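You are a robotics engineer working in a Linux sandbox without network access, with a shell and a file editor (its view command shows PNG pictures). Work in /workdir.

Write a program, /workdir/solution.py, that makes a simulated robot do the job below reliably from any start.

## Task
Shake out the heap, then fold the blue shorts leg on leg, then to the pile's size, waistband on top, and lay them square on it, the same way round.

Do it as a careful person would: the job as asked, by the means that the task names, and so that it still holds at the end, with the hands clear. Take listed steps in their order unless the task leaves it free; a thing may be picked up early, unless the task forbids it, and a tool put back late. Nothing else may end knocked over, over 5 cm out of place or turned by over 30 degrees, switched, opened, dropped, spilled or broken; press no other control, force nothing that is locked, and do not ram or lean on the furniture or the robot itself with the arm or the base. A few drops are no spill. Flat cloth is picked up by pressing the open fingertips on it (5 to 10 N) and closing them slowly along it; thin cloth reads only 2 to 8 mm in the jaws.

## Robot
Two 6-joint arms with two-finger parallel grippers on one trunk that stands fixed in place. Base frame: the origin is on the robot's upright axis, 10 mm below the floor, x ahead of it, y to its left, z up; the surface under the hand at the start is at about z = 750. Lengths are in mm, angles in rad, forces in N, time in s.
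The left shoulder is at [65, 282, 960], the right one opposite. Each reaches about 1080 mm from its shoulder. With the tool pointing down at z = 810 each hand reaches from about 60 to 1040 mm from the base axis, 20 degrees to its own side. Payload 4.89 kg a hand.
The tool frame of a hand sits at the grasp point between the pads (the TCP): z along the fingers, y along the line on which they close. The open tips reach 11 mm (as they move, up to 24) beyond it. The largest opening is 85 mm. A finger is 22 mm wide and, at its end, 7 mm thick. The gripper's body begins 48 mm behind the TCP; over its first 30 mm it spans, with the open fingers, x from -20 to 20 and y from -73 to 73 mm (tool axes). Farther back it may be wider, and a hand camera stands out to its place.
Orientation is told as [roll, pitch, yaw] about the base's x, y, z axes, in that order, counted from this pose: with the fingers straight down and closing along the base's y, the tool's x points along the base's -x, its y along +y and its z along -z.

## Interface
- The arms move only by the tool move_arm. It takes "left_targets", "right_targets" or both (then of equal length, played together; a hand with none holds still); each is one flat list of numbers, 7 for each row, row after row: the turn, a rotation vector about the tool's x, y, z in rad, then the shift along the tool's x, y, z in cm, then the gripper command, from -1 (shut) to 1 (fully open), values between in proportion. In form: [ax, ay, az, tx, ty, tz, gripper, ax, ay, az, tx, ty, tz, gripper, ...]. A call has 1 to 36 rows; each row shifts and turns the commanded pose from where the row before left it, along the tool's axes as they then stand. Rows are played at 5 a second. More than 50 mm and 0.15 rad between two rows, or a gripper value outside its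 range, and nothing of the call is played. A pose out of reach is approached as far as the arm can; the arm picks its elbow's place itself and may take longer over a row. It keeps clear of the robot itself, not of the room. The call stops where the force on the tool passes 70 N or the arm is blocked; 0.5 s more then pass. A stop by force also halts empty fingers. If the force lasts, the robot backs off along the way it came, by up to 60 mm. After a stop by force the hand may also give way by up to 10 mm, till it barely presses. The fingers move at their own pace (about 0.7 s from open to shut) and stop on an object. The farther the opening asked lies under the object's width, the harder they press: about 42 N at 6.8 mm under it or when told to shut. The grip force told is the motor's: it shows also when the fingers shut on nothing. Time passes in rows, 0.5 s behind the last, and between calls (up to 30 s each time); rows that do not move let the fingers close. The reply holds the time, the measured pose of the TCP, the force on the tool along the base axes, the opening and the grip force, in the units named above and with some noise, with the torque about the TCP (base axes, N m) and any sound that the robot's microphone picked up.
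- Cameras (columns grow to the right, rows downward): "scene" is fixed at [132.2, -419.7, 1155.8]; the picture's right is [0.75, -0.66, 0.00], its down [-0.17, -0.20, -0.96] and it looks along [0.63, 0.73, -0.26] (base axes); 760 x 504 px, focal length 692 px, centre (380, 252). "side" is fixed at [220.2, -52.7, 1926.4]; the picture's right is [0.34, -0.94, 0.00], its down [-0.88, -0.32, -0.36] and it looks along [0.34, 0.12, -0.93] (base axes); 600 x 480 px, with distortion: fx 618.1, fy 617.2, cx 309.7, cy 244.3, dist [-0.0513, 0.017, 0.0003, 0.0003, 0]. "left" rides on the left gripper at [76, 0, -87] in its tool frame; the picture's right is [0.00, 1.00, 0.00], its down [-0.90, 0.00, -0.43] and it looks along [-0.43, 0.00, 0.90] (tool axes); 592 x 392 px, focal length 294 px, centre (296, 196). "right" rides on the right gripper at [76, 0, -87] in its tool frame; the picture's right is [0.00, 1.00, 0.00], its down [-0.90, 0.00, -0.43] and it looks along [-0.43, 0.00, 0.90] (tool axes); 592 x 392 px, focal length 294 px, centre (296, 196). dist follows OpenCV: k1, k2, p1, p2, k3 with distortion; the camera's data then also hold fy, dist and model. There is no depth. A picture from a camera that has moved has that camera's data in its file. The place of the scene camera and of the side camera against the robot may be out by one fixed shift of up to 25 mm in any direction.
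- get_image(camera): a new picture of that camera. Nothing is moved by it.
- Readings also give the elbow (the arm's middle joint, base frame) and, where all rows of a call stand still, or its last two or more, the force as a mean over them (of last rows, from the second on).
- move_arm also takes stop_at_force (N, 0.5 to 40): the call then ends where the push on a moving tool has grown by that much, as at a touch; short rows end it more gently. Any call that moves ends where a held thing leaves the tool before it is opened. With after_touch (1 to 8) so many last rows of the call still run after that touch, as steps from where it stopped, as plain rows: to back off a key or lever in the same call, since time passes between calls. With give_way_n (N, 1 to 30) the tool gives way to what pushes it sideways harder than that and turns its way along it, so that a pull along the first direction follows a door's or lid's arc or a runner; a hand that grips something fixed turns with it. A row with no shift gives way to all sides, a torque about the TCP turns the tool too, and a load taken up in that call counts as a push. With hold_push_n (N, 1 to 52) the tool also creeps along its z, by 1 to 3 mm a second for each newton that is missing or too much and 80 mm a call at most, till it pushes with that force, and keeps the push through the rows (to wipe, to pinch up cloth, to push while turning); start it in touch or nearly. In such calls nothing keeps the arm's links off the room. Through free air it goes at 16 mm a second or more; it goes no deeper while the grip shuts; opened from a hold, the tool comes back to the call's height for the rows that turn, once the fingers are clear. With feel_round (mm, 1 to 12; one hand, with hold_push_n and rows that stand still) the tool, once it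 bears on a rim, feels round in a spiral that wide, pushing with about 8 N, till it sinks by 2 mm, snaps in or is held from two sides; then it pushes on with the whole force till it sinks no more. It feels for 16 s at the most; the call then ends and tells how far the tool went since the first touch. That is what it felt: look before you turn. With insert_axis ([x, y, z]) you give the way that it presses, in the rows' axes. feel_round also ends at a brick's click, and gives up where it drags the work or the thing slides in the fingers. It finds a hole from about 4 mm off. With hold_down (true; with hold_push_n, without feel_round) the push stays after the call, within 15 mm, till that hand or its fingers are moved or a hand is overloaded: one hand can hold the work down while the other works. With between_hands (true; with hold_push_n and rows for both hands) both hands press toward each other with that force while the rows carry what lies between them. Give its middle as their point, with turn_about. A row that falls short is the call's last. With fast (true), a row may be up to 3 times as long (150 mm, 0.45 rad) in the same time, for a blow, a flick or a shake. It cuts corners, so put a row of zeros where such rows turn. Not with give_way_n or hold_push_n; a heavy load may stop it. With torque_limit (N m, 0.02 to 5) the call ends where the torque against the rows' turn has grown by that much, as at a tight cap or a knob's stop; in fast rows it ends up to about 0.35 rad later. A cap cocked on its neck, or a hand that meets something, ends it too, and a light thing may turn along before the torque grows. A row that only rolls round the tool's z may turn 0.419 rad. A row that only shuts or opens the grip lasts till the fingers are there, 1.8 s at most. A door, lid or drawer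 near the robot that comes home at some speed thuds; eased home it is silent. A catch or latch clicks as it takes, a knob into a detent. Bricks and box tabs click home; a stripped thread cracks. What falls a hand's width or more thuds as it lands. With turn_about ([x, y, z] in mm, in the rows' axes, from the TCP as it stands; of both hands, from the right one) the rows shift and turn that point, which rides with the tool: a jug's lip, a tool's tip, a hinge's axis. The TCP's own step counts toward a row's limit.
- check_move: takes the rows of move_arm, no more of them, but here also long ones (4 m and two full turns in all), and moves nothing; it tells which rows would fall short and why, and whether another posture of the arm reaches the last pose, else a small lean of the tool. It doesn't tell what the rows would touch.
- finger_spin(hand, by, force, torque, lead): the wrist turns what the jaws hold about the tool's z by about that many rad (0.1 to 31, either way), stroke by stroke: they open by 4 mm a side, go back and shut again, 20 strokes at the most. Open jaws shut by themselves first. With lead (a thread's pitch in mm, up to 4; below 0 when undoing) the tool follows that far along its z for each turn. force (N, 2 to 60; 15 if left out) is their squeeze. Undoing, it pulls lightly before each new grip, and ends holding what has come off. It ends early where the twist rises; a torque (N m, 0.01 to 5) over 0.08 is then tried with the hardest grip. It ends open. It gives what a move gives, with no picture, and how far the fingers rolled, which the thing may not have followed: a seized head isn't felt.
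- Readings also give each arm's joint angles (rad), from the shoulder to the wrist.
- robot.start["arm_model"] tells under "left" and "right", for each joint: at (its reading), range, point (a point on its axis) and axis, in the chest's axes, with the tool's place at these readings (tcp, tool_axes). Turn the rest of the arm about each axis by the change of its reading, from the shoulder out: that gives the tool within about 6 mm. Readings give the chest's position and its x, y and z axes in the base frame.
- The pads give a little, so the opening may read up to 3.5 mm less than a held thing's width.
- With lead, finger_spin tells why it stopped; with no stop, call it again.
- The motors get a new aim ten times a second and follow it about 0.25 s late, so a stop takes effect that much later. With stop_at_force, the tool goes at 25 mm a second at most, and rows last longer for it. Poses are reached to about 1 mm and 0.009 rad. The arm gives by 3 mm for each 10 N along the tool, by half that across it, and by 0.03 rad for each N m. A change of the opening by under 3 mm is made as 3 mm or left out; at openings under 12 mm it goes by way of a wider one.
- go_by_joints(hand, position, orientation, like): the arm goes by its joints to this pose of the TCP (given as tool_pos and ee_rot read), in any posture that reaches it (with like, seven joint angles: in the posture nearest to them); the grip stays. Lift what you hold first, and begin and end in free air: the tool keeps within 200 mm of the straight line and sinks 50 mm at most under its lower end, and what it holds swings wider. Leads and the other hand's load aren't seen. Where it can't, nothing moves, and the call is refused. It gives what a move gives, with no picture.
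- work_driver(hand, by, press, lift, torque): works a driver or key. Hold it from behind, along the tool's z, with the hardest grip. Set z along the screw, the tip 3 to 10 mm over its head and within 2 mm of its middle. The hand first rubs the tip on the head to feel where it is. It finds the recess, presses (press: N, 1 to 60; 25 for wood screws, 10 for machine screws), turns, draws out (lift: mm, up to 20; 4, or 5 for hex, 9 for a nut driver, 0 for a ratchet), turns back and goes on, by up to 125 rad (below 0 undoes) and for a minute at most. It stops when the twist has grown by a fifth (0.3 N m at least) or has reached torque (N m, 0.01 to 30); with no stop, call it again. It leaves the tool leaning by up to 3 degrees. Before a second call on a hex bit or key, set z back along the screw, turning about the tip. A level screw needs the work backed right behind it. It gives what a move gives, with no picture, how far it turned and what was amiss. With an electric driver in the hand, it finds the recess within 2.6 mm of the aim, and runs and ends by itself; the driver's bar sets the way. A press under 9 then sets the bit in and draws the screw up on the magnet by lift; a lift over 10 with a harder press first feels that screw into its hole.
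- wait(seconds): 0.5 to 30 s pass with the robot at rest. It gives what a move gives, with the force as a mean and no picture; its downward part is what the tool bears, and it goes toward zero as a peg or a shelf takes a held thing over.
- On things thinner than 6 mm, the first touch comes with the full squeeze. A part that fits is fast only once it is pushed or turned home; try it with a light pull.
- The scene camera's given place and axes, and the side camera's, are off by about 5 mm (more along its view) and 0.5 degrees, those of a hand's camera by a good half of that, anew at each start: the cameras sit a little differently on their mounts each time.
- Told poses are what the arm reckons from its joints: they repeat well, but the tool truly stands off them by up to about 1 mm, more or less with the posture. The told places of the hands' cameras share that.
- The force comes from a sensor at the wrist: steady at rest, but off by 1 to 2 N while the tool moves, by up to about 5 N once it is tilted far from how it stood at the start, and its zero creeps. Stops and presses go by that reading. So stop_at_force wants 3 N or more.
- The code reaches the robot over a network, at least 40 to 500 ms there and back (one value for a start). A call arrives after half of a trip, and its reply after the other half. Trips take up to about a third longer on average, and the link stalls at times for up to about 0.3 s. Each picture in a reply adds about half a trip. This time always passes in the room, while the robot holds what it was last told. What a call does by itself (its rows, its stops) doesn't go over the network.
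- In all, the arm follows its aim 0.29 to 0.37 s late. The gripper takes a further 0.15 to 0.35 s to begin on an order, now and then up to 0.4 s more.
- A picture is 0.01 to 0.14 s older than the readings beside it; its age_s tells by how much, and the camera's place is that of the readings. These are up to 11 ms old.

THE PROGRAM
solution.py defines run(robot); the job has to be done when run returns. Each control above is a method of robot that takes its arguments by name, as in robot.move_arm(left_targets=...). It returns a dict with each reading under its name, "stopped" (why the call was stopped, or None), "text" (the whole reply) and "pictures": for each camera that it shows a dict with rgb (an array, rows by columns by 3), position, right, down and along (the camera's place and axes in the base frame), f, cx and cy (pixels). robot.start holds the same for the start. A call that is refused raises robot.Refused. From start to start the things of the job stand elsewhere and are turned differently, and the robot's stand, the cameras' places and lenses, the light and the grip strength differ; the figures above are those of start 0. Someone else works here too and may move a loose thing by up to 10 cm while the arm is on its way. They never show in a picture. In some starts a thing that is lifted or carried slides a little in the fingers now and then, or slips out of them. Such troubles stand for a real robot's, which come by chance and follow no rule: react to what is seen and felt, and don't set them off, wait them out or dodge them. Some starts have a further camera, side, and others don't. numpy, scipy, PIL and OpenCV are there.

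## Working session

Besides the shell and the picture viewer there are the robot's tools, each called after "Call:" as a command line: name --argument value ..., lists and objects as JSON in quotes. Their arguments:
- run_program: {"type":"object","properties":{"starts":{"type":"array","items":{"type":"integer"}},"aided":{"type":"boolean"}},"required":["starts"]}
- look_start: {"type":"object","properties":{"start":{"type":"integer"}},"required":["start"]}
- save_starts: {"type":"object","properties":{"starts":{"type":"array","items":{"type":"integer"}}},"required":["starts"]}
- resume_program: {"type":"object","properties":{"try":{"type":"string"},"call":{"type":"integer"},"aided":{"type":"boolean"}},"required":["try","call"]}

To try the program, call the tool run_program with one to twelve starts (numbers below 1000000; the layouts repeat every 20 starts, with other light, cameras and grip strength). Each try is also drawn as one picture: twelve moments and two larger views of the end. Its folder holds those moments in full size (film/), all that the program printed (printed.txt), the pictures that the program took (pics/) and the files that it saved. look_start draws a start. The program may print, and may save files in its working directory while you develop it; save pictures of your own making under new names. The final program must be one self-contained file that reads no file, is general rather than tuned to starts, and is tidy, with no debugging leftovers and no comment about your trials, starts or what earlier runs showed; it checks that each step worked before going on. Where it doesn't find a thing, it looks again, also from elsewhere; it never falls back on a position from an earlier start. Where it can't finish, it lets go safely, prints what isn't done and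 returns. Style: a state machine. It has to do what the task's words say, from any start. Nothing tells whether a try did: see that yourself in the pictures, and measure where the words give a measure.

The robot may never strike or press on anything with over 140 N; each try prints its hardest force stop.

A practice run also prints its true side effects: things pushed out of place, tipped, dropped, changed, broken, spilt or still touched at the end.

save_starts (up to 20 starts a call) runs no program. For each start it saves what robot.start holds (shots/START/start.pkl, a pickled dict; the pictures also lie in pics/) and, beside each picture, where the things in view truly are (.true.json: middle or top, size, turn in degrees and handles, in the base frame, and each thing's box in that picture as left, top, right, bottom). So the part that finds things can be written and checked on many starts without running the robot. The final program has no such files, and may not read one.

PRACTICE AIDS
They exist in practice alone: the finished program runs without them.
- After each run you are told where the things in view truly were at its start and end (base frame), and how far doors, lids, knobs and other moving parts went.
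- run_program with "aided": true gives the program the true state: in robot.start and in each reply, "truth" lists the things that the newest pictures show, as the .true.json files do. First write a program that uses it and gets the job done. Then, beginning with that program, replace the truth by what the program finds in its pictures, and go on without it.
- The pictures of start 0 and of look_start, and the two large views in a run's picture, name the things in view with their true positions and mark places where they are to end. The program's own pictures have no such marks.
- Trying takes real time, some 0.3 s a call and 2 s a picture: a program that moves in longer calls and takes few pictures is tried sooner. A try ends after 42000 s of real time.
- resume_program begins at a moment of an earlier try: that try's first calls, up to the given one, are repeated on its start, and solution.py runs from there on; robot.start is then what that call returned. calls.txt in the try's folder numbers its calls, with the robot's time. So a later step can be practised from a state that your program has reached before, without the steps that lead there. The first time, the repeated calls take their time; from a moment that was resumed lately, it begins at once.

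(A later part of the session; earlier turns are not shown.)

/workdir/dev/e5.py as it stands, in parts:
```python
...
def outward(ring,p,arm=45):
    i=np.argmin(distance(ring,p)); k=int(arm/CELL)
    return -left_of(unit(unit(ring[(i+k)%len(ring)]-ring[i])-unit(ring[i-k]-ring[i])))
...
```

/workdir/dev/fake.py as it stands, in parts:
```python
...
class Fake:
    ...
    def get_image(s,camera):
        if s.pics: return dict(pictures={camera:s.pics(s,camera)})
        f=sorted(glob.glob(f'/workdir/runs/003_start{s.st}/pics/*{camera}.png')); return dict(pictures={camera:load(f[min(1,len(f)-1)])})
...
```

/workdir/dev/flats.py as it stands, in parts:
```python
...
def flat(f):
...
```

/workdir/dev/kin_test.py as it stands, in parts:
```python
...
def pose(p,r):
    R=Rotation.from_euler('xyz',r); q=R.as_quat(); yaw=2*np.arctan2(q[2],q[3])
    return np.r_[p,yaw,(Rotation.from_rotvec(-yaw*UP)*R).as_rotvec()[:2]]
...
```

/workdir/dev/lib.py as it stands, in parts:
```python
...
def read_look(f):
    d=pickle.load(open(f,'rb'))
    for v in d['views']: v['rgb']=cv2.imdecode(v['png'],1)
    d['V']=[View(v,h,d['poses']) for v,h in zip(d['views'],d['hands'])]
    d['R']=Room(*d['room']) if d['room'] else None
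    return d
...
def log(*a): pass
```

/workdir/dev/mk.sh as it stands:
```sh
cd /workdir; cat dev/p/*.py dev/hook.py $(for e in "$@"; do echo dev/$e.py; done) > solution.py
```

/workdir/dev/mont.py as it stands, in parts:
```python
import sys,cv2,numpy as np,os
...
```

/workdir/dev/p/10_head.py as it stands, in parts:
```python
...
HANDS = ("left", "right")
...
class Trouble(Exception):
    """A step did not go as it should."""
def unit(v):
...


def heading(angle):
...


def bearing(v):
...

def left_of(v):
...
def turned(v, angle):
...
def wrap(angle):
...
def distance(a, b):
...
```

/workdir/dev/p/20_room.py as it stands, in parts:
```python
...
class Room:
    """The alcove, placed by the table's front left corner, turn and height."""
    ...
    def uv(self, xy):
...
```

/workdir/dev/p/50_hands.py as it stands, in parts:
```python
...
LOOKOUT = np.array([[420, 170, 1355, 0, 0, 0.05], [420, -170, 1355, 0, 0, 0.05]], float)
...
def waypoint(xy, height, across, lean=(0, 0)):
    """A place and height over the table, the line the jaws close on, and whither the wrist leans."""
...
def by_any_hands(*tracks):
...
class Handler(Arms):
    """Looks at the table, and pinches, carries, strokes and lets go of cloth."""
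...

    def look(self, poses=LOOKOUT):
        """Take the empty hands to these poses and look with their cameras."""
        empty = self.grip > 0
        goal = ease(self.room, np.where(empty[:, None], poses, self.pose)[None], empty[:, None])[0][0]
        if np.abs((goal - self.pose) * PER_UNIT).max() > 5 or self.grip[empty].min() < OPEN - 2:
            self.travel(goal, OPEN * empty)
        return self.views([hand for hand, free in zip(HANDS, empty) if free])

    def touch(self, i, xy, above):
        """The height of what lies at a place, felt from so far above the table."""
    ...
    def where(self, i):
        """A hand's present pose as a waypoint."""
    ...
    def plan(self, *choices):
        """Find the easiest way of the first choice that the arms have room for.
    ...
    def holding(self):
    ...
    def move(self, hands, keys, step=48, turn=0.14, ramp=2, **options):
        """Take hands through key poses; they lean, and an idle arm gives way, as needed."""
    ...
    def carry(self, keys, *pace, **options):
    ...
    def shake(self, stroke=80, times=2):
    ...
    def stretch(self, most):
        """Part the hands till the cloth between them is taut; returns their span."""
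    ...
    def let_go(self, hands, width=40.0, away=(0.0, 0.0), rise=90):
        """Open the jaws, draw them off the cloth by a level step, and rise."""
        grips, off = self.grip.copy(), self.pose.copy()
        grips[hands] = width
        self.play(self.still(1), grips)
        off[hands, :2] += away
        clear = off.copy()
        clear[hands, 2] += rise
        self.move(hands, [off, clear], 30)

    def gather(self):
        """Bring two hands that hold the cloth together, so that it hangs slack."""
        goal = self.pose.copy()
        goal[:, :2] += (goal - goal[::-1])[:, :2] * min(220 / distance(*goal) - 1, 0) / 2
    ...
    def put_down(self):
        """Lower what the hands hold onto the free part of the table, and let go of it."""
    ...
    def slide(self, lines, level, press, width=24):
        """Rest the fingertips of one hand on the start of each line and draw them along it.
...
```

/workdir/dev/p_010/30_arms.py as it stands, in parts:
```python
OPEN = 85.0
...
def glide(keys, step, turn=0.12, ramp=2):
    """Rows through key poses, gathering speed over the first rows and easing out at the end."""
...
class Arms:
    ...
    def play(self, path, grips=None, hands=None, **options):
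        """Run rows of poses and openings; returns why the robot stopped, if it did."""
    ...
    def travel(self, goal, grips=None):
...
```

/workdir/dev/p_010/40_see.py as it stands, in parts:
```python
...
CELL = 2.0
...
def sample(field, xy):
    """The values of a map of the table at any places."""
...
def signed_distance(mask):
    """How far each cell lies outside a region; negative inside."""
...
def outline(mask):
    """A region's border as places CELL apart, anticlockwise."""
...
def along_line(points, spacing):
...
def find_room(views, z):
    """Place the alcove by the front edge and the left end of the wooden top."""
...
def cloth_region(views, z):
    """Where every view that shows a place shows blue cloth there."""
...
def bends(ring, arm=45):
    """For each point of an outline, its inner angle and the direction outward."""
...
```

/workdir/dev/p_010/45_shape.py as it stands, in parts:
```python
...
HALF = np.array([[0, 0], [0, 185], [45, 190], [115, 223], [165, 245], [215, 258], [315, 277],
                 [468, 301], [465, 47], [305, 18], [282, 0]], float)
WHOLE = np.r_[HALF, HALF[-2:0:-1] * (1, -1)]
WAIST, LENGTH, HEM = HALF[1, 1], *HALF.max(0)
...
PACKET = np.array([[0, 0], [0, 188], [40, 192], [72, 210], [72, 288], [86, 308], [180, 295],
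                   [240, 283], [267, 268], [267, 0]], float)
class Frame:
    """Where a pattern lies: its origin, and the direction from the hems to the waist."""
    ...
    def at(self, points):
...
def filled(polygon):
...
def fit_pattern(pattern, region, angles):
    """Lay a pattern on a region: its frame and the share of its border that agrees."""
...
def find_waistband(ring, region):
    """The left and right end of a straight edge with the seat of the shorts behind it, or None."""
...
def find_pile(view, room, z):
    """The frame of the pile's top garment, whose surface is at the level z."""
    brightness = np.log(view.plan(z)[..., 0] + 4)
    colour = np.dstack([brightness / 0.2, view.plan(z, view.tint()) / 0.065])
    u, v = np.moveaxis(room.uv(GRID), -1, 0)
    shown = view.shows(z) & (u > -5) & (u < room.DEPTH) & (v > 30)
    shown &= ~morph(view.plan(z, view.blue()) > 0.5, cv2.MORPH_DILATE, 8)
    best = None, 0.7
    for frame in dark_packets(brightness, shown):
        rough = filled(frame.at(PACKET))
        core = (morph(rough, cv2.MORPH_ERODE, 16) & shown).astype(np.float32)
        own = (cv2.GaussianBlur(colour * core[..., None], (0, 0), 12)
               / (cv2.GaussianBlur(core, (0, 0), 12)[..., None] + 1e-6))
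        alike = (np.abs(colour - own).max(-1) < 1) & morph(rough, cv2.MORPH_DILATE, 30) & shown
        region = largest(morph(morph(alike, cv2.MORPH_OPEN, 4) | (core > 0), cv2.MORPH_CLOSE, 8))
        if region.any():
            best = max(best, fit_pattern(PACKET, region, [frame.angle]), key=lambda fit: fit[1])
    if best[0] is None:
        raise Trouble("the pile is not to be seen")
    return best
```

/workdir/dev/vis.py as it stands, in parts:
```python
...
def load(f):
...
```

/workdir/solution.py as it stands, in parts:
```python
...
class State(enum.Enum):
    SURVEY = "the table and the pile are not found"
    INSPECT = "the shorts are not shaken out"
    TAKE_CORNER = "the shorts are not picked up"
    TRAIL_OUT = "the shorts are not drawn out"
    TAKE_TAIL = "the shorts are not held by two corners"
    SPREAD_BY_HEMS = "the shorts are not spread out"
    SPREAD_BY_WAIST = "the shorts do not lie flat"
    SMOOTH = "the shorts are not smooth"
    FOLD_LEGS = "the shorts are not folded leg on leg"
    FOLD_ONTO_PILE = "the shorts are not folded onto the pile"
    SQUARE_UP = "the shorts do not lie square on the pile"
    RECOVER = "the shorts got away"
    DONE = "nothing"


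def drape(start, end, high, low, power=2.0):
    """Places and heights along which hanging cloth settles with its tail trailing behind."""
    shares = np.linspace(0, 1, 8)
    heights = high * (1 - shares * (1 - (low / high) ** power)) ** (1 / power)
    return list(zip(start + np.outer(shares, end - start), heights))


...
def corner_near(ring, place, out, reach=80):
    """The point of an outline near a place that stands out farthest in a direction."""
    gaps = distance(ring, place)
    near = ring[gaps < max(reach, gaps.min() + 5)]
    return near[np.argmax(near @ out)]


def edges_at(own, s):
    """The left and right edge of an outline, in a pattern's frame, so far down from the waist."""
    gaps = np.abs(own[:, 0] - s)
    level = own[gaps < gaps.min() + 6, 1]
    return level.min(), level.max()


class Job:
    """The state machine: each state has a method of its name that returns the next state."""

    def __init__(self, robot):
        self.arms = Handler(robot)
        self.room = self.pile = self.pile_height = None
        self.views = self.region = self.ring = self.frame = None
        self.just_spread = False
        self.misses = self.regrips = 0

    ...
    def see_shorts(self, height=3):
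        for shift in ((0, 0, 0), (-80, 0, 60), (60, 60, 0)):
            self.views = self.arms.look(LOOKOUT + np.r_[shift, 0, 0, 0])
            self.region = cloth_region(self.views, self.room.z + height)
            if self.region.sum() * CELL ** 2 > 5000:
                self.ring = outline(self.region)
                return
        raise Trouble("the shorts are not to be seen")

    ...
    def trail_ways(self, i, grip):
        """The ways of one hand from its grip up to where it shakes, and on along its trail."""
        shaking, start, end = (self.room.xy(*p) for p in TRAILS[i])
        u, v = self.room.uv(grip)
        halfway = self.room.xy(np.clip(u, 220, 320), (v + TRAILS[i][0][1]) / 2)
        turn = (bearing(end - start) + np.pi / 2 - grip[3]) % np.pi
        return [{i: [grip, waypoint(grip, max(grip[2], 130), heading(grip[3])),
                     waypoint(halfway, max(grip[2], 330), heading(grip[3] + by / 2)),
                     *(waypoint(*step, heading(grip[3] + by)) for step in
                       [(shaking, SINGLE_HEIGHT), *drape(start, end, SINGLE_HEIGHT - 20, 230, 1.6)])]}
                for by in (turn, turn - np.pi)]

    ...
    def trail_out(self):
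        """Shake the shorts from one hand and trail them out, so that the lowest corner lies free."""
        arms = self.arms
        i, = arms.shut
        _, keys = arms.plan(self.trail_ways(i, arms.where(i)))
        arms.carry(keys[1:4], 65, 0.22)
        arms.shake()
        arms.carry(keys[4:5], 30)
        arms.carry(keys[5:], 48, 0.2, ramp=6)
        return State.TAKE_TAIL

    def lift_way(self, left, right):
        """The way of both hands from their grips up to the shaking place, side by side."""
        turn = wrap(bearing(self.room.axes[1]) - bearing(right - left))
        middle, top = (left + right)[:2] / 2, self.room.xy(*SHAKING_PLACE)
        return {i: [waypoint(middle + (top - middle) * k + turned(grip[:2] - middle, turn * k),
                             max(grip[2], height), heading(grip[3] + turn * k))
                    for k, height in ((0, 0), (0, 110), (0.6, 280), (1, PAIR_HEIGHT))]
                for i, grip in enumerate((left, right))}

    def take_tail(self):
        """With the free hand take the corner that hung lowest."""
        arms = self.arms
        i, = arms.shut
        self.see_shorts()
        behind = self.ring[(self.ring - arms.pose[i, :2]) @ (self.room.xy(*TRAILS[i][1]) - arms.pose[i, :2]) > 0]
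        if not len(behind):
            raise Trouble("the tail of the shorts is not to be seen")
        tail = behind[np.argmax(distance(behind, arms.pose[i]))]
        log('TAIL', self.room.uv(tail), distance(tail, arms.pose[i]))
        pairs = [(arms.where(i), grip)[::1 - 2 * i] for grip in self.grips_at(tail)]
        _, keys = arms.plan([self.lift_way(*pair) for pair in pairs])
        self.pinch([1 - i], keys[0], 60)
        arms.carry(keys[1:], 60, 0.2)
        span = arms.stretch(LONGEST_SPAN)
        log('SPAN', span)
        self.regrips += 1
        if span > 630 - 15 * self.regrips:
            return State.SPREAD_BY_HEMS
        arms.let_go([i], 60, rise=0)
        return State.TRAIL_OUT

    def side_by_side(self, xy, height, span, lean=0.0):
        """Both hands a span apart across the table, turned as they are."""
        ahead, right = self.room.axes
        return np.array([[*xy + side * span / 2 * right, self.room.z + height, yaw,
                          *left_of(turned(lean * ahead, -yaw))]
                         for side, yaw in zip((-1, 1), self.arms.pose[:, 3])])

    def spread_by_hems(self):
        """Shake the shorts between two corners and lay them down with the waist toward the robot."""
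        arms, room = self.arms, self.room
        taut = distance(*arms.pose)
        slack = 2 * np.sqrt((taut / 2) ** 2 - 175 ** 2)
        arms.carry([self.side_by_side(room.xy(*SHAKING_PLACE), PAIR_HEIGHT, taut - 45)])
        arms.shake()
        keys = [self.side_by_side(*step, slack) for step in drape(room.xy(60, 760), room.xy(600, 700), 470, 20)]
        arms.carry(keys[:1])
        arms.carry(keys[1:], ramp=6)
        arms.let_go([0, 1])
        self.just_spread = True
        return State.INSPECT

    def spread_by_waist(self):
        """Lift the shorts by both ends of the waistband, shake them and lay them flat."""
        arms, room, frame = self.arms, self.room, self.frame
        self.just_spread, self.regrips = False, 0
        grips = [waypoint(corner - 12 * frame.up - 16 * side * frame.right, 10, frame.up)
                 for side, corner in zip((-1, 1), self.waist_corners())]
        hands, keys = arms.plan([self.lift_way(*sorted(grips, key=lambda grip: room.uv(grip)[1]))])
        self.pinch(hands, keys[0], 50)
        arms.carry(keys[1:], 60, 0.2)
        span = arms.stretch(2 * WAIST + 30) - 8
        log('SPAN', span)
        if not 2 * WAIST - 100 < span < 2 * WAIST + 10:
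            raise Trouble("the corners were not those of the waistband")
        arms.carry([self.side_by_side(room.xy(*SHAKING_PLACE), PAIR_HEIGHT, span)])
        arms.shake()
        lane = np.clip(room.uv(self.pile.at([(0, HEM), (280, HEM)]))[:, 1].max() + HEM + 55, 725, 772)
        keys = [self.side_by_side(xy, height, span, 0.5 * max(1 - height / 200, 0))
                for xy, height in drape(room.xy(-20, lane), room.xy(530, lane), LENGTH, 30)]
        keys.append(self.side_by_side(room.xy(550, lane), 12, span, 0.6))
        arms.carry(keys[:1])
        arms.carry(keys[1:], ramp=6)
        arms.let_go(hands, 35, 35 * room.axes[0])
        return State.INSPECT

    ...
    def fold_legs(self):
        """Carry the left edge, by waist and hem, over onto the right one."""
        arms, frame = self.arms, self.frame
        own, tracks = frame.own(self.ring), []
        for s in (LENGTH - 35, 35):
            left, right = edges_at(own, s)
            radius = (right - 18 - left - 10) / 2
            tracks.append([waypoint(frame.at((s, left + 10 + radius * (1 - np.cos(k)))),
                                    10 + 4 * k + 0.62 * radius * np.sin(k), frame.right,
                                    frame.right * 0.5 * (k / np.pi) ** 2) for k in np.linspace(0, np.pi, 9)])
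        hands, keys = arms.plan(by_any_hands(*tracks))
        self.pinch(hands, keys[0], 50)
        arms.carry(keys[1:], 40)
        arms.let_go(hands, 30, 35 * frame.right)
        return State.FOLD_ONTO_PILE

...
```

```bash
cd /workdir/dev; cat > p/60_job.py <<'E'
# ------------------------------------------------------------------ the job

# Places as (u, v).  Cloth is shaken only where it would fall on the table.
SHAKING_PLACE = np.array([250.0, 730.0])
# Where each hand alone shakes the shorts, and from where to where it trails them out.
TRAILS = (((260, 730), (150, 800), (620, 440)), ((260, 680), (150, 590), (600, 880)))
PAIR_HEIGHT, SINGLE_HEIGHT = 560, 730
# The outer edges that the folded shorts are to have, in the pile's frame.
PACKET_EDGES = np.array([PACKET.min(0) - 3, PACKET.max(0) + 3])
MOST_STEPS, MOST_MISSES = 150, 9


class State(enum.Enum):
    """The steps of the job, each with what is not done while it lasts."""

    SURVEY = "the table and the pile are not found"
    INSPECT = "the shorts are not shaken out"
    TAKE_CORNER = "the shorts are not picked up"
    TRAIL_OUT = "the shorts are not drawn out"
    TAKE_TAIL = "the shorts are not held by two corners"
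    SPREAD_BY_HEMS = "the shorts are not spread out"
    SPREAD_BY_WAIST = "the shorts do not lie flat"
    FOLD_LEGS = "the shorts are not folded leg on leg"
    SMOOTH = "the shorts are not smooth"
    FOLD_ONTO_PILE = "the shorts are not folded onto the pile"
    SQUARE_UP = "the shorts do not lie square on the pile"
    RECOVER = "the shorts got away"
    DONE = "nothing"


def drape(start, end, high, low, power=2.0):
    """Places and heights along which hanging cloth settles with its tail trailing behind."""
    shares = np.linspace(0, 1, 8)
    heights = high * (1 - shares * (1 - (low / high) ** power)) ** (1 / power)
    return list(zip(np.linspace(start, end, len(shares)), heights))


def corner_near(ring, place, out, reach=80):
    """The point of an outline near a place that stands out farthest in a direction."""
    gaps = distance(ring, place)
    near = ring[gaps < max(reach, gaps.min() + 5)]
    return near[np.argmax(near @ out)]


def edges_at(own, s):
    """The left and right edge of an outline, in a pattern's frame, so far down from the waist."""
    gaps = np.abs(own[:, 0] - s)
    level = own[gaps < gaps.min() + 6, 1]
    return level.min(), level.max()


class Job:
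    """The state machine: each state has a method of its name that returns the next state."""

    def __init__(self, robot):
        self.arms = Handler(robot)
        self.room = self.pile = self.pile_height = None
        self.region = self.ring = self.frame = self.waist_grips = None
        self.tail_side = None  # the direction in which the corner lies that last hung lowest
        self.by_corner = self.halved = False
        self.misses = self.spreads = self.nudges = 0

    def run(self):
        state = State.SURVEY
        for _ in range(MOST_STEPS):
            if state is State.DONE or self.misses > MOST_MISSES:
                break
            state = self.step(state)
        self.clear_away()

    def step(self, state):
        try:
            return getattr(self, state.name.lower())()
        except (Trouble, self.arms.robot.Refused) as trouble:
            self.fault = trouble
            self.misses += 1
            return State.RECOVER if self.pile_height else State.SURVEY

    def clear_away(self):
        with contextlib.suppress(Trouble, self.arms.robot.Refused):
            self.arms.put_down()
            self.arms.travel(LOOKOUT)

    def see_shorts(self, height=3):
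        for shift in ((0, 0, 0), (-80, 0, 60), (60, 60, 0)):
            self.region = cloth_region(self.arms.look(LOOKOUT + np.r_[shift, 0, 0, 0]), self.room.z + height)
            if self.region.sum() * CELL ** 2 > 5000:
                self.ring = outline(self.region)
                return
        raise Trouble("the shorts are not to be seen")

    def view_over_pile(self):
        u, v = self.room.uv(self.pile.at(PACKET_EDGES.mean(0)))
        poses = LOOKOUT.copy()
        poses[0] = [*self.room.xy(u + 15, max(v, 265)), self.room.z + 480, self.room.yaw, 0, 0.15]
        return self.arms.look(poses, HANDS[:1])[0]

    def lies_like(self, pattern):
        """Fit a pattern with its waist far from the robot; tells whether the shorts fill it."""
        self.frame, share = fit_pattern(pattern, self.region, [self.room.yaw])
        gaps = sample(signed_distance(self.region), self.frame.at(along_line(np.r_[pattern, pattern[:1]], 10)))
        cover = self.region.sum() / filled(self.frame.at(pattern)).sum()
        log('FIT %.2f a%.2f g%d,%d' % (share, cover, gaps.min(), gaps.max()), self.room.uv(self.frame.origin), wrap(self.frame.angle - self.room.yaw))
        return (share > 0.55 and 0.89 < cover < 1.17 and -45 < gaps.min() and gaps.max() < 60
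                and abs(wrap(self.frame.angle - self.room.yaw)) < 0.3)

    def pinch(self, *args, **options):
        self.arms.pinch(*args, **options)
        self.misses = 0

    def survey(self):
        """Find the table, its height, the pile and its height."""
        arms = self.arms
        poses = LOOKOUT + np.r_[((0, 0, 0), (-50, 40, 0), (30, -40, -50))[self.misses % 3], 0, 0, 0]
        back = arms.pose.copy()
        back[:, :3] = np.c_[poses[:, :2] + (30, 0), np.maximum(back[:, 2] + 20, 950)]
        arms.play(glide([arms.pose, back, poses], 70), (OPEN, OPEN))
        views = arms.views()
        arms.room = find_room(views, 745)
        self.room = arms.room = find_room(views, arms.touch(1, arms.room.xy(130, 880), 22))
        self.pile = find_pile(views[0], self.room, self.room.z + 40)
        self.pile_height = arms.touch(0, self.pile.at((150, 215)), 75) - self.room.z
        log('PILE', self.pile_height)
        return State.INSPECT

    def recover(self):
        """Go on with one hand if it still holds the shorts up; otherwise put them down."""
        arms = self.arms
        keep = [i for i in arms.holding() if arms.pose[i, 2] > self.room.z + 100][-1:]
        if not keep or self.misses > 2:
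            arms.put_down()
            return State.INSPECT
        if len(arms.holding()) == 2:
            arms.gather()
        for i in set(arms.shut) - set(keep):
            arms.let_go([i], 60, rise=60 * (arms.pose[i, 2] < self.room.z + 150))
        self.halved = False
        return State.TRAIL_OUT

    def inspect(self):
        """See how the shorts lie, and choose the step that fits."""
        self.see_shorts()
        if self.halved and self.misses < 3 and self.lies_like(HALF):
            return State.SMOOTH
        self.halved, self.waist_grips = False, None
        if self.lies_like(WHOLE) and self.spreads and self.misses < 2:
            return State.FOLD_LEGS
        if self.misses < 4 and self.spreads < 4:
            self.waist_grips = self.grips_on_spread_waist() if self.spreads else None
            self.waist_grips = self.waist_grips or self.grips_on_loose_waist()
        return State.SPREAD_BY_WAIST if self.waist_grips else State.TAKE_CORNER

    def grips_on_loose_waist(self):
        ends = self.tail_side is not None and find_waistband(self.ring, self.region)
        if not ends:
            return None
        along = unit(ends[1] - ends[0])
        return [waypoint(end - 12 * left_of(along) - 16 * side * along, 10, left_of(along))
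                for side, end in zip((-1, 1), ends)]

    def grips_on_spread_waist(self):
        """Grips at the ends of the waistband, or farther in where an end is folded over."""
        frame, grips = self.frame, []
        for side in (-1, 1):
            place = frame.at((0, side * WAIST))
            s, w = frame.own(corner_near(self.ring, place, frame.up + 0.6 * side * frame.right))
            lack = WAIST - side * w
            log('LACK', lack, s)
            if abs(s) > 45 or not -40 < lack < 90:
                return None
            grips.append(waypoint(frame.at((s + 12, w - side * (16 + (lack > 22) * min(lack + 8, 50)))), 10, frame.up))
        return grips

    def grips_at(self, k):
        """The two ways to pinch a point of the outline, farther in after each miss."""
        out = bends(self.ring)[1][k]
        place = self.ring[k] - (18 + 14 * (self.misses % 4)) * out
        place -= self.room.axes[0] * max(self.room.uv(place)[0] - 660, 0)
        on_pile = sample(signed_distance(filled(self.pile.at(PACKET))), place[None])[0] < 30
        return [waypoint(place, 10 + on_pile * self.pile_height, across) for across in (left_of(out), out)]

    def trail_ways(self, i, grip, low):
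        """The ways of one hand from its grip up to where it shakes, and on along its trail."""
        shaking, start, end = (self.room.xy(*p) for p in TRAILS[i])
        u, v = self.room.uv(grip)
        clear = self.room.xy(u, min(v, 950))
        halfway = self.room.xy(np.clip(u, 220, 320), (min(v, 950) + TRAILS[i][0][1]) / 2)
        turn = (bearing(end - start) + np.pi / 2 - grip[3]) % np.pi
        return [{i: [grip, waypoint(clear, max(grip[2], 130), heading(grip[3])),
                     waypoint(halfway, max(grip[2], 330), heading(grip[3] + by / 2)),
                     *(waypoint(*step, heading(grip[3] + by)) for step in
                       [(shaking, SINGLE_HEIGHT), *drape(start, end, SINGLE_HEIGHT - 20, low, 1.6)])]}
                for by in (turn, turn - np.pi)]

    def take_corner(self):
        """Pinch a tip of the shorts: the one that hung lowest, or else the one farthest out."""
        ring = self.ring
        reach = distance(ring, ring.mean(0)) if self.tail_side is None else ring @ self.tail_side
        place = self.room.uv(ring)
        awkward = distance(place, np.clip(place, (30, 150), (680, 990)))
        tips = [np.argmax(reach - 5 * awkward), np.argmin(distance(place, SHAKING_PLACE))]
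        hands, keys = self.arms.plan(*[[way for i in (0, 1) for grip in self.grips_at(k)
                                        for way in self.trail_ways(i, grip, 230)]
                                       for k in tips[self.misses > 5:]])
        self.pinch(hands, keys[0], 60, hover=140)
        self.by_corner, self.tail_side, self.spreads = self.tail_side is not None, None, 0
        return State.TRAIL_OUT

    def trail_out(self):
        """Shake the shorts from one hand and trail them out, so that the lowest corner lies free."""
        arms = self.arms
        i, = arms.shut
        _, keys = arms.plan(self.trail_ways(i, arms.where(i), 230 if self.by_corner else 50))
        arms.carry(keys[1:4], 65, 0.22)
        arms.shake()
        arms.carry(keys[4:5], 30)
        arms.carry(keys[5:], 48, 0.2, ramp=6)
        self.tail_side, self.spreads = unit(keys[4, i, :2] - keys[-1, i, :2]), 0
        if self.by_corner:
            return State.TAKE_TAIL
        arms.let_go([i], 60)
        return State.INSPECT

    def lift_way(self, left, right):
        """The way of both hands from their grips up to the shaking place, side by side."""
        turn = wrap(bearing(self.room.axes[1]) - bearing(right - left))
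        middle, top = (left + right)[:2] / 2, self.room.xy(*SHAKING_PLACE)
        return {i: [waypoint(middle + (top - middle) * k + turned(grip[:2] - middle, turn * k),
                             max(grip[2], height), heading(grip[3] + turn * k))
                    for k, height in ((0, 0), (0, 110), (0.6, 280), (1, PAIR_HEIGHT))]
                for i, grip in enumerate((left, right))}

    def take_tail(self):
        """With the free hand take the corner that hung lowest, and lift the shorts by both."""
        arms = self.arms
        i, = arms.shut
        self.see_shorts()
        away = self.ring - arms.pose[i, :2]
        reach = np.linalg.norm(away, axis=1) * (away @ self.tail_side > 0)
        log('TAIL', self.room.uv(self.ring[np.argmax(reach)]), reach.max())
        if reach.max() < 200:
            raise Trouble("the tail of the shorts is not to be seen")
        pairs = [(arms.where(i), grip)[::1 - 2 * i] for grip in self.grips_at(np.argmax(reach))]
        _, keys = arms.plan([self.lift_way(*pair) for pair in pairs])
        self.pinch([1 - i], keys[0], 60)
        arms.carry(keys[1:], 60, 0.2)
        span = arms.stretch(580)
        log('SPAN', span)
        if span < 450:
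            raise Trouble("the hands do not hold far corners")
        return State.SPREAD_BY_HEMS

    def side_by_side(self, xy, height, span, lean=0.0):
        """Both hands a span apart across the table, turned as they are."""
        ahead, right = self.room.axes
        return np.array([[*xy + side * span / 2 * right, self.room.z + height, yaw,
                          *left_of(turned(lean * ahead, -yaw))]
                         for side, yaw in zip((-1, 1), self.arms.pose[:, 3])])

    def spread_by_hems(self):
        """Shake the shorts between two corners and lay them down with the waist toward the robot."""
        arms, room = self.arms, self.room
        span = distance(*arms.pose) - 20
        arms.carry([self.side_by_side(room.xy(*SHAKING_PLACE), PAIR_HEIGHT, span)])
        arms.shake()
        keys = [self.side_by_side(*step, min(span, 520))
                for step in drape(room.xy(60, 750), room.xy(600, 670), 470, 20)]
        arms.carry(keys[:1])
        arms.carry(keys[1:], ramp=6)
        arms.let_go([0, 1])
        self.tail_side = -room.axes[0]
        return State.INSPECT

    def spread_by_waist(self):
        """Lift the shorts by both ends of the waistband, shake them and lay them flat."""
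        arms, room = self.arms, self.room
        grips = sorted(self.waist_grips, key=lambda grip: room.uv(grip)[1])
        hands, keys = arms.plan([self.lift_way(*grips)])
        self.pinch(hands, keys[0], 50)
        self.by_corner = True
        arms.carry(keys[1:], 60, 0.2)
        span = arms.stretch(2 * WAIST + 30) - 8
        log('SPAN', span)
        if span > 2 * WAIST + 10:
            raise Trouble("the corners were not those of the waistband")
        arms.carry([self.side_by_side(room.xy(*SHAKING_PLACE), PAIR_HEIGHT, span)])
        arms.shake()
        lane = np.clip(room.uv(self.pile.at([(0, HEM), (280, HEM)]))[:, 1].max() + HEM + 45, 720, 755)
        keys = [self.side_by_side(xy, height, span, 0.5 * max(1 - height / 200, 0))
                for xy, height in drape(room.xy(-20, lane), room.xy(530, lane), LENGTH, 30)]
        keys.append(self.side_by_side(room.xy(550, lane), 12, span, 0.6))
        arms.carry(keys[:1])
        arms.carry(keys[1:], ramp=6)
        arms.let_go(hands, 35, 35 * room.axes[0])
        self.tail_side = -room.axes.sum(0)
        self.spreads += 1
        return State.INSPECT

    def fold_legs(self):
        """Carry the left edge, by waist and hem, over onto the right one."""
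        arms, frame = self.arms, self.frame
        own, tracks = frame.own(self.ring), []
        for s in (LENGTH - 45, 40):
            left, right = edges_at(own, s)
            radius = (right - 18 - left - 10) / 2
            tracks.append([waypoint(frame.at((s, left + 10 + radius * (1 - np.cos(k)))),
                                    10 + 4 * k + 0.62 * radius * np.sin(k), frame.right,
                                    frame.right * 0.5 * (k / np.pi) ** 2) for k in np.linspace(0, np.pi, 9)])
        hands, keys = arms.plan(by_any_hands(*tracks))
        self.pinch(hands, keys[0], 50)
        arms.carry(keys[1:], 40)
        arms.let_go(hands, 30, 35 * frame.right)
        self.halved, self.spreads = True, 0
        return State.INSPECT

    def smooth(self):
        """Draw the halved shorts to the pile's side, and stroke them from the fold outward."""
        arms, frame = self.arms, self.frame
        way = self.room.axes[1] * (560 - self.room.uv(frame.at((270, 0)))[1])
        if np.linalg.norm(way) > 50:
            arms.slide([(place, place + way) for place in frame.at([(70, 28), (380, 62)])], 0, 4)
            return State.INSPECT
        for held, start, end in (((60, 25), (40, 135), (20, 215)), ((220, 30), (215, 165), (210, 285)),
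                                 ((400, 75), (420, 205), (438, 320))):
            arms.slide(frame.at([(held, held), (start, end)]), 0, 2)
        return State.FOLD_ONTO_PILE

    def way_onto_pile(self, lean):
        """Lift the shorts by their middle, and settle them on the pile with the legs below."""
        frame, pile, top = self.frame, self.pile, self.pile_height
        fold = PACKET[:, 0].max()
        left, right = edges_at(frame.own(self.ring), fold - 25)[0], edges_at(frame.own(self.ring), fold)[1]
        profile = [(frame, fold, 14), (frame, 250, 150), (frame, 200, 350), (pile, -20, top + 300),
                   *((pile, s, top + height) for s, height in drape(-45, fold - 63, 270, 20))]
        return {i: [waypoint(on.at((s + skew, w - (on is pile) * (left + 3))), height, on.up,
                             max(lean - 0.2 * i, 0) * on.right) for on, s, height in profile]
                for i, (w, skew) in enumerate(((left + 48, -4), (right - 24, 4)))}

    def fold_onto_pile(self):
        arms = self.arms
        self.pile = find_pile(self.view_over_pile(), self.room, self.room.z + self.pile_height)
        self.see_shorts(6)
        if not self.lies_like(HALF):
            raise Trouble("the shorts do not lie leg on leg")
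        _, keys = arms.plan([self.way_onto_pile(0.2)], [self.way_onto_pile(0.45)])
        lean = np.abs(keys[3:, 0, 5]).max()
        log('LEAN', lean)
        hands, keys = arms.plan([self.way_onto_pile(lean)])
        log(keys[[0, 4, -1], :, 3:].ravel())
        self.pinch(hands, keys[0], OPEN, press=10)
        arms.carry(keys[1:5], 40)
        arms.robot.get_image(camera="scene")
        arms.carry(keys[5:], 25)
        arms.let_go(hands, 45, -35 * self.pile.up)
        self.halved, self.nudges = False, 0
        return State.SQUARE_UP

    def square_up(self):
        """Measure the folded shorts against the pile, and slide what is off into place."""
        arms, pile, level = self.arms, self.pile, self.pile_height + 8
        self.region = cloth_region([self.view_over_pile()], self.room.z + level + 6)
        arms.robot.get_image(camera="scene")
        if self.region.sum() * CELL ** 2 < 5000:
            raise Trouble("the shorts are not on the pile")
        frame, share = fit_pattern(PACKET, self.region, [pile.angle])
        own, turn = pile.own(outline(self.region)), wrap(pile.angle - frame.angle)
        off = np.array([own.min(0), own.max(0)]) - PACKET_EDGES
        hem = edges_at(own, 125)[1]
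        log('PACKET', off.ravel(), 'turn %.2f share %.2f hem %d' % (turn, share, hem))
        self.nudges += 1
        if self.nudges > 3:
            return State.DONE
        if hem - off[0, 1] < 292:
            start = (125, hem - 14)
            arms.slide(pile.at([((25, 110), (25, 110)), (start, (120, 292 + off[0, 1]))]), level - 4, 3)
        elif np.abs(off.mean(0)).max() > 7 or abs(turn) > 0.05:
            middle = pile.at(PACKET_EDGES.mean(0))
            there = pile.at((PACKET_EDGES + off).mean(0))
            arms.slide([(place, middle + turned(place - there, turn))
                        for place in frame.at([(160, 65), (160, 215)])], level, 4)
        else:
            return State.DONE
        return State.SQUARE_UP


E
python3 - <<'E'
def sub(f,a,b):
    s=open(f).read(); assert s.count(a)==1,(f,a,s.count(a)); open(f,'w').write(s.replace(a,b))
sub('p/45_shape.py','''        raise Trouble("the pile is not to be seen")
    return best
''','''        raise Trouble("the pile is not to be seen")
    return best[0]
''')
sub('p/50_hands.py','def look(self, poses=LOOKOUT):','def look(self, poses, cameras=HANDS):')
sub('p/50_hands.py','zip(HANDS, empty) if free]','zip(HANDS, empty) if free and hand in cameras]')
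E
cat > t13.py <<'E'
"""kinematic feasibility of every state in all layouts, with made-up outlines"""
from lib import *
import fake,traceback
L=pickle.load(open('/workdir/dev/layouts.pkl','rb'))
which=sys.argv[1].split(','); ks=[int(a) for a in sys.argv[2:]] or range(20)
import lib
def job(k):
    r,p=L[k]; f=fake.Fake(0); f.pics=lambda s,c:None; J=Job(f); R=J.room=J.arms.room=Room(*r); J.pile=Frame(*p); J.pile_height=42; A=J.arms
    A.play(glide([A.pose,LOOKOUT],40),(85,85)); A.views=lambda h:[None]
    lib.cloth_region=lambda v,z:J.mock; lib.find_pile=lambda *a:J.pile
    return J,A,R
def show(J,poly): J.mock=J.region=filled(poly); J.ring=outline(J.region)
def tr(fn):
    try: fn(); return 'ok'
    except Trouble as e: return '/'.join(f.name for f in traceback.extract_tb(e.__traceback__)[-3:])
for k in ks:
    out=[]
    if 'touch' in which:
        J,A,R=job(k); out.append(tr(lambda:(A.touch(1,R.xy(130,880),22),A.touch(0,J.pile.at((150,215)),75),A.look(LOOKOUT))))
    if 'trail' in which:
      for i in (0,1):
        for tail in (0,60,300):
            J,A,R=job(k)
            def go():
                hands,keys=A.plan([w for c in R.axes for w in J.trail_ways(i,waypoint(R.xy(400,650),10,c),230)]); A.pinch(hands,keys[0],60); J.by_corner=tail>0
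                J.trail_out()
                if not tail: return A.look(LOOKOUT)
                a,b=(R.xy(*p) for p in TRAILS[i][1:]); d=unit(b-a); show(J,np.array([a+tail*d,b+80*left_of(d),b-80*left_of(d)]))
                try: J.take_tail()
                except Trouble as e:
                    if 'far corners' not in str(e): raise
                if tail==60: J.spread_by_hems(); A.look(LOOKOUT)
                else: A.gather(); A.let_go([i],60,rise=0); J.trail_out(); A.put_down()
            out.append(tr(go))
    if 'waist' in which:
        for u,a in ((150,np.pi),(560,0)):
            J,A,R=job(k); F=Frame(*R.xy(u,720),R.yaw+a); J.waist_grips=[waypoint(F.at((12,s*165)),10,F.up) for s in(-1,1)]; A.stretch=lambda m:335
            out.append(tr(J.spread_by_waist)); lane=R.uv(A.pose).mean(0)[1]
        for u,dv in ((510,15),(540,-15),(570,15)):
            J,A,R=job(k); J.frame=Frame(*R.xy(u,lane+dv),R.yaw); show(J,J.frame.at(WHOLE)); out.append(tr(lambda:(J.fold_legs(),A.look(LOOKOUT))))
        out.append(int(lane))
    if 'smooth' in which:
        for v in (765,560):
            J,A,R=job(k); J.frame=Frame(*R.xy(545,v),R.yaw); show(J,J.frame.at(HALF)); out.append(tr(J.smooth))
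    if 'pile' in which:
        J,A,R=job(k); show(J,Frame(*R.xy(545,560),R.yaw).at(HALF)); lib.log=lambda *a:out.append(np.round(a[-1],2)) if len(a)<3 else 0
        out.append(tr(lambda:(J.fold_onto_pile(),J.view_over_pile())))
    if 'square' in which:
        for P in (PACKET*(1,.9),PACKET+(20,-15),PACKET+(-20,15)):
            J,A,R=job(k); show(J,J.pile.at(P)); out.append(tr(J.square_up))
    print(k,*out,flush=True)
E
export OMP_NUM_THREADS=1 OPENBLAS_NUM_THREADS=1; (python3 t13.py touch,pile,square > /tmp/o1 2>&1 &  python3 t13.py waist,smooth > /tmp/o2 2>&1; wait); cat /tmp/o1 /tmp/o2
```

```text
0 ok 0.34 [-1.49  0.    0.35 -1.49 -0.    0.37 -1.37  0.08  0.35 -1.37  0.24  0.45 -1.37  0.01  0.35 -1.37  0.13  0.33] ok ok ok ok
1 ok 0.43 [ 1.5  -0.   -0.28  1.5   0.   -0.25  1.49 -0.19 -0.41  1.49 -0.15 -0.25  1.49 -0.09 -0.44  1.49 -0.07 -0.24] ok ok ok ok
2 ok 0.18 [-1.48  0.    0.18 -1.48  0.    0.25 -1.46 -0.02  0.18 -1.46  0.14  0.3  -1.46 -0.08  0.16 -1.46  0.09  0.19] ok ok ok ok
3 ok 0.48 [-1.64 -0.    0.4  -1.64 -0.    0.4  -1.37  0.15  0.48 -1.37  0.31  0.47 -1.37  0.06  0.42 -1.37  0.15  0.42] ok ok ok ok
4 ok 0.36 [ 1.49  0.   -0.36  1.49 -0.   -0.27  1.43 -0.02 -0.36  1.43 -0.1  -0.29  1.43 -0.01 -0.36  1.43 -0.04 -0.24] ok ok ok ok
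5 ok 0.32 [-1.51  0.    0.34 -1.51 -0.    0.36 -1.5   0.09  0.33 -1.5   0.18  0.44 -1.5   0.02  0.3  -1.5   0.09  0.32] ok ok ok ok
6 ok 0.32 [-1.58  0.    0.35  1.56 -0.   -0.28 -1.7   0.17  0.35  1.44 -0.18 -0.3  -1.7   0.08  0.33  1.44 -0.09 -0.2 ] ok ok ok ok
7 ok 0.41 [ 1.48 -0.   -0.32  1.48  0.   -0.28  1.31 -0.19 -0.37  1.31 -0.09 -0.3   1.31 -0.09 -0.41  1.31 -0.05 -0.25] ok ok ok ok
8 ok 0.38 [-1.5   0.    0.4   1.64 -0.   -0.22 -1.62  0.12  0.41  1.52 -0.07 -0.23 -1.62  0.06  0.39  1.52 -0.04 -0.2 ] ok ok ok ok
9 ok 0.32 [ 1.45 -0.   -0.28  1.45  0.   -0.23  1.4  -0.11 -0.31  1.4  -0.11 -0.26  1.4  -0.04 -0.32  1.4  -0.06 -0.23] ok ok ok ok
10 ok 0.44 [ 1.53  0.   -0.45  1.53 -0.   -0.32  1.53 -0.01 -0.45  1.53 -0.11 -0.34  1.53 -0.   -0.44  1.53 -0.05 -0.29] ok ok ok ok
11 ok 0.47 [-1.47 -0.    0.43 -1.47  0.    0.43 -1.36  0.03  0.47 -1.36  0.15  0.48 -1.36  0.    0.41 -1.36  0.05  0.4 ] ok ok ok ok
12 ok 0.49 [-1.48 -0.    0.4  -1.48  0.    0.38 -1.21  0.17  0.5  -1.21  0.52  0.58 -1.21  0.07  0.46 -1.21  0.25  0.45] ok ok ok ok
13 ok 0.29 [-1.57  0.    0.32  1.57 -0.   -0.17 -1.76  0.15  0.33  1.38 -0.13 -0.19 -1.76  0.07  0.31  1.38 -0.07 -0.13] ok ok ok ok
14 ok 0.28 [-1.54  0.    0.31 -1.54  0.    0.34 -1.56  0.12  0.31 -1.56  0.2   0.44 -1.56  0.04  0.28 -1.56  0.1   0.29] ok ok ok ok
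15 ok 0.53 [-1.56  0.    0.52  1.58  0.   -0.35 -1.56  0.03  0.54  1.59 -0.04 -0.36 -1.56 -0.11  0.54  1.59 -0.02 -0.34] ok ok square_up/slide/plan ok
16 ok 0.34 [-1.58  0.    0.34  1.56 -0.   -0.28 -1.5   0.18  0.35  1.64 -0.26 -0.31 -1.5   0.08  0.35  1.64 -0.13 -0.21] ok ok ok ok
17 ok 0.54 [ 1.47 -0.   -0.52  1.47  0.   -0.39  1.47 -0.03 -0.54  1.47 -0.08 -0.4   1.47 -0.01 -0.54  1.47 -0.04 -0.37] ok ok ok ok
18 ok 0.4 [-1.63  0.    0.4   1.51 -0.   -0.28 -1.55  0.09  0.4   1.59 -0.2  -0.3  -1.55  0.05  0.4   1.59 -0.1  -0.24] ok ok ok ok
19 ok 0.54 [-1.61 -0.    0.55  1.54 -0.   -0.37 -1.43  0.02  0.57  1.71 -0.21 -0.5  -1.43  0.01  0.55  1.71 -0.1  -0.41] ok ok ok ok
0 ok ok <lambda>/fold_legs/plan ok ok 755 ok ok
1 ok ok ok ok fold_legs/let_go/move 753 ok ok
2 ok ok ok ok ok 755 ok ok
3 ok ok ok ok ok 755 ok ok
4 ok ok ok ok ok 726 ok ok
5 ok ok ok ok ok 735 ok ok
6 ok ok ok ok ok 736 ok ok
7 ok ok ok ok ok 754 ok ok
8 ok ok ok ok ok 755 ok ok
9 ok ok ok ok ok 755 ok ok
10 ok ok ok ok ok 720 ok ok
11 ok ok ok ok ok 748 ok ok
12 ok ok ok ok ok 755 ok ok
13 ok ok ok ok ok 755 ok ok
14 ok ok ok ok ok 733 ok ok
15 ok ok ok ok ok 720 ok ok
16 ok ok <lambda>/fold_legs/plan ok ok 755 ok ok
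17 ok ok ok ok ok 720 ok ok
18 ok ok ok ok ok 753 ok ok
19 ok ok ok ok ok 729 ok ok
```

```bash
cd /workdir/dev; python3 - <<'E'
def sub(f,a,b):
    s=open(f).read(); assert s.count(a)==1,(f,a,s.count(a)); open(f,'w').write(s.replace(a,b))
sub('p/60_job.py','HEM + 45, 720, 755)','HEM + 40, 720, 745)')
sub('p/60_job.py','''        arms.let_go(hands, 30, 35 * frame.right)
        self.halved, self.spreads = True, 0
''','''        self.halved, self.spreads = True, 0
        arms.let_go(hands, 30, 35 * frame.right)
''')
sub('p/50_hands.py','''        off[hands, :2] += away
        clear = off.copy()
        clear[hands, 2] += rise
        self.move(hands, [off, clear], 30)
''','''        off[hands, :2] += away
        up = np.zeros((2, 6))
        up[hands, 2] = rise
        try:
            self.move(hands, [off, off + up], 30)
        except Trouble:
            self.move(hands, [self.pose + up / 2], 30)
''')
E
export OMP_NUM_THREADS=1 OPENBLAS_NUM_THREADS=1; (python3 t13.py trail 0 1 2 3 4 5 6 7 8 9 > /tmp/o1 2>&1 &  python3 t13.py trail 10 11 12 13 14 15 16 17 18 19 > /tmp/o2 2>&1; wait); cat /tmp/o1 /tmp/o2 | grep -v 'ok ok ok ok ok ok'
```

```text
(no output)
```

```bash
cd /workdir/dev; cat > t14.py <<'E'
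"""inspect on saved looks: t14.py run_start/look:flags ..."""
from lib import *
import fake,lib,traceback
L=pickle.load(open('/workdir/dev/layouts.pkl','rb'))
for a in sys.argv[1:]:
    n,fl=a.split(':'); run,st,k=n.split('/'); d=read_look(f'../runs/{run}_start{st}/look{k}.pkl')
    f=fake.Fake(0); J=Job(f); R=J.room=J.arms.room=d['R']; J.pile=Frame(*L[int(st)%20][1]); J.pile_height=42; A=J.arms
    A.play(glide([A.pose,LOOKOUT],40),(85,85)); A.views=lambda h:d['V']; out=[]
    lib.log=lambda *a:out.extend([a[0],*[np.round(x) for x in a[1:3] if a[0]=='LACK']])
    J.spreads=int('s' in fl); J.halved='h' in fl; J.tail_side=-R.axes[0] if 't' in fl else None
    s=J.inspect(); out.append(s.name)
    if s is State.TAKE_CORNER:
        try: J.take_corner(); out+=[A.shut,R.uv(A.pose[A.shut]).round()]; J.trail_out()
        except Trouble as e: out.append(e)
    print(a,*out)
E
python3 t14.py 010/55/05: 010/55/05:t 010/56/{10,11,12,13,18,19,20}:st 010/58/{10,11,12}:st 010/57/08:st 010/64/09:st 010/62/17:h 010/53/10:h 010/60/19:h 010/64/05:t 010/58/09:t
```

```text
010/55/05: FIT 0.29 a0.42 g-83,285 TAKE_CORNER [0] [[ 99. 958.]]
010/55/05:t FIT 0.29 a0.42 g-83,285 TAKE_CORNER [0] [[ 91. 982.]]
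010/56/10:st FIT 0.58 a0.82 g-5,95 LACK -0.0 21.0 LACK 28.0 17.0 SPREAD_BY_WAIST
010/56/11:st FIT 0.54 a0.81 g-11,93 LACK 29.0 17.0 LACK 13.0 -2.0 SPREAD_BY_WAIST
010/56/12:st FIT 0.60 a0.83 g-9,93 LACK 16.0 21.0 LACK 25.0 -0.0 SPREAD_BY_WAIST
010/56/13:st FIT 0.63 a0.84 g-10,84 LACK 11.0 23.0 LACK 32.0 -4.0 SPREAD_BY_WAIST
010/56/18:st FIT 0.47 a0.81 g-18,83 LACK 29.0 34.0 LACK 10.0 14.0 SPREAD_BY_WAIST
010/56/19:st FIT 0.64 a0.91 g-8,30 FOLD_LEGS
010/56/20:st FIT 0.75 a0.92 g-4,23 FOLD_LEGS
010/58/10:st FIT 0.66 a0.91 g-13,55 FOLD_LEGS
010/58/11:st FIT 0.66 a0.90 g-6,54 FOLD_LEGS
010/58/12:st FIT 0.66 a0.90 g-5,43 FOLD_LEGS
010/57/08:st FIT 0.70 a0.92 g-12,60 LACK 5.0 16.0 LACK 7.0 25.0 SPREAD_BY_WAIST
010/64/09:st FIT 0.68 a0.89 g-3,65 LACK 12.0 2.0 LACK 6.0 10.0 SPREAD_BY_WAIST
010/62/17:h FIT 0.67 a0.89 g-11,26 SMOOTH
010/53/10:h FIT 0.81 a1.03 g-31,12 SMOOTH
010/60/19:h FIT 0.87 a1.03 g-13,12 SMOOTH
010/64/05:t FIT 0.23 a0.50 g-99,285 SPREAD_BY_WAIST
010/58/09:t FIT 0.24 a0.62 g-132,191 SPREAD_BY_WAIST
```

```bash
cd /workdir/dev; r=../runs/010_start; python3 flats.py ../v/a.png 4 400 ${r}58/look{10,11,12,13}.pkl ${r}57/look08.pkl ${r}64/look09.pkl ${r}56/look{10,19}.pkl; sh mk.sh; python3 fake.py 57 runs/010_start57/look{01,02,03,04,07,08,09,11,11,11,12}.pkl 2>&1 | tail -3; grep -v '^#\|^LOOK\|^  ' /tmp/fk/log.txt | cut -c1-110 | head -30
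```

```text
IndexError: list index out of range

57 t 53
STATE SURVEY
PILE 0.9032258064515872
STATE INSPECT
FIT 0.11 a0.18 g-32,347 [757.92 685.23] 0.08002663306373581
STATE TAKE_CORNER
STATE TRAIL_OUT
STATE INSPECT
Traceback (most recent call last):
IndexError: list index out of range
```

View /workdir/v/a.png

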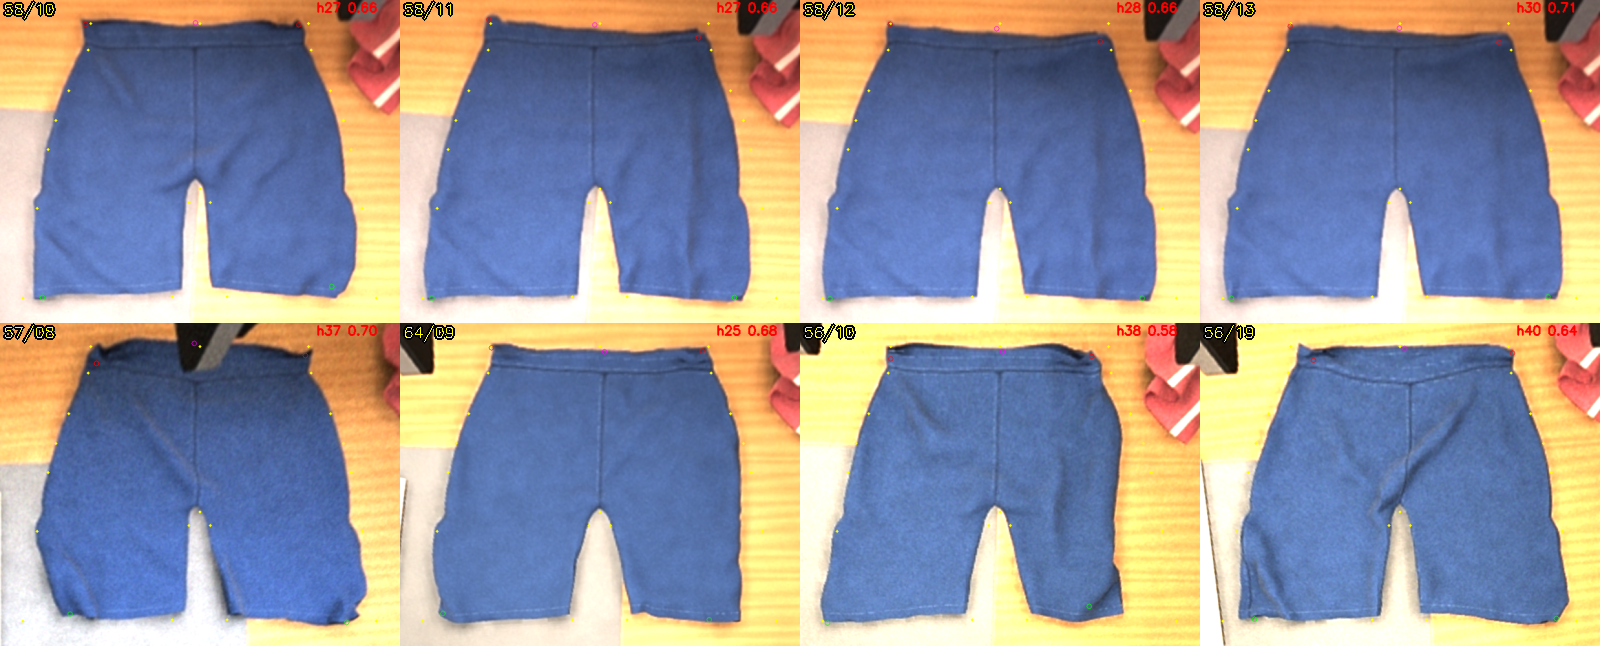

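```bash
cd /workdir/dev; python3 - <<'E'
def sub(f,a,b):
    s=open(f).read(); assert s.count(a)==1,(f,a,s.count(a)); open(f,'w').write(s.replace(a,b))
sub('p/60_job.py','''        for s in (LENGTH - 45, 40):
            left, right = edges_at(own, s)
            radius = (right - 18 - left - 10) / 2
''','''        inseams = own[np.abs(own[:, 1]) < 140]
        for s, middle in ((LENGTH - 45, np.mean(edges_at(inseams, LENGTH - 70))), (40, np.mean(edges_at(own, 40)))):
            left = edges_at(own, s)[0]
            radius = np.clip(middle, -20, 20) - left - 14
''')
E
OMP_NUM_THREADS=1 python3 t13.py waist 0 1 16; sh mk.sh
```

```text
0 ok ok ok ok ok 745
1 ok ok ok ok ok 745
16 ok ok ok ok ok 745
```

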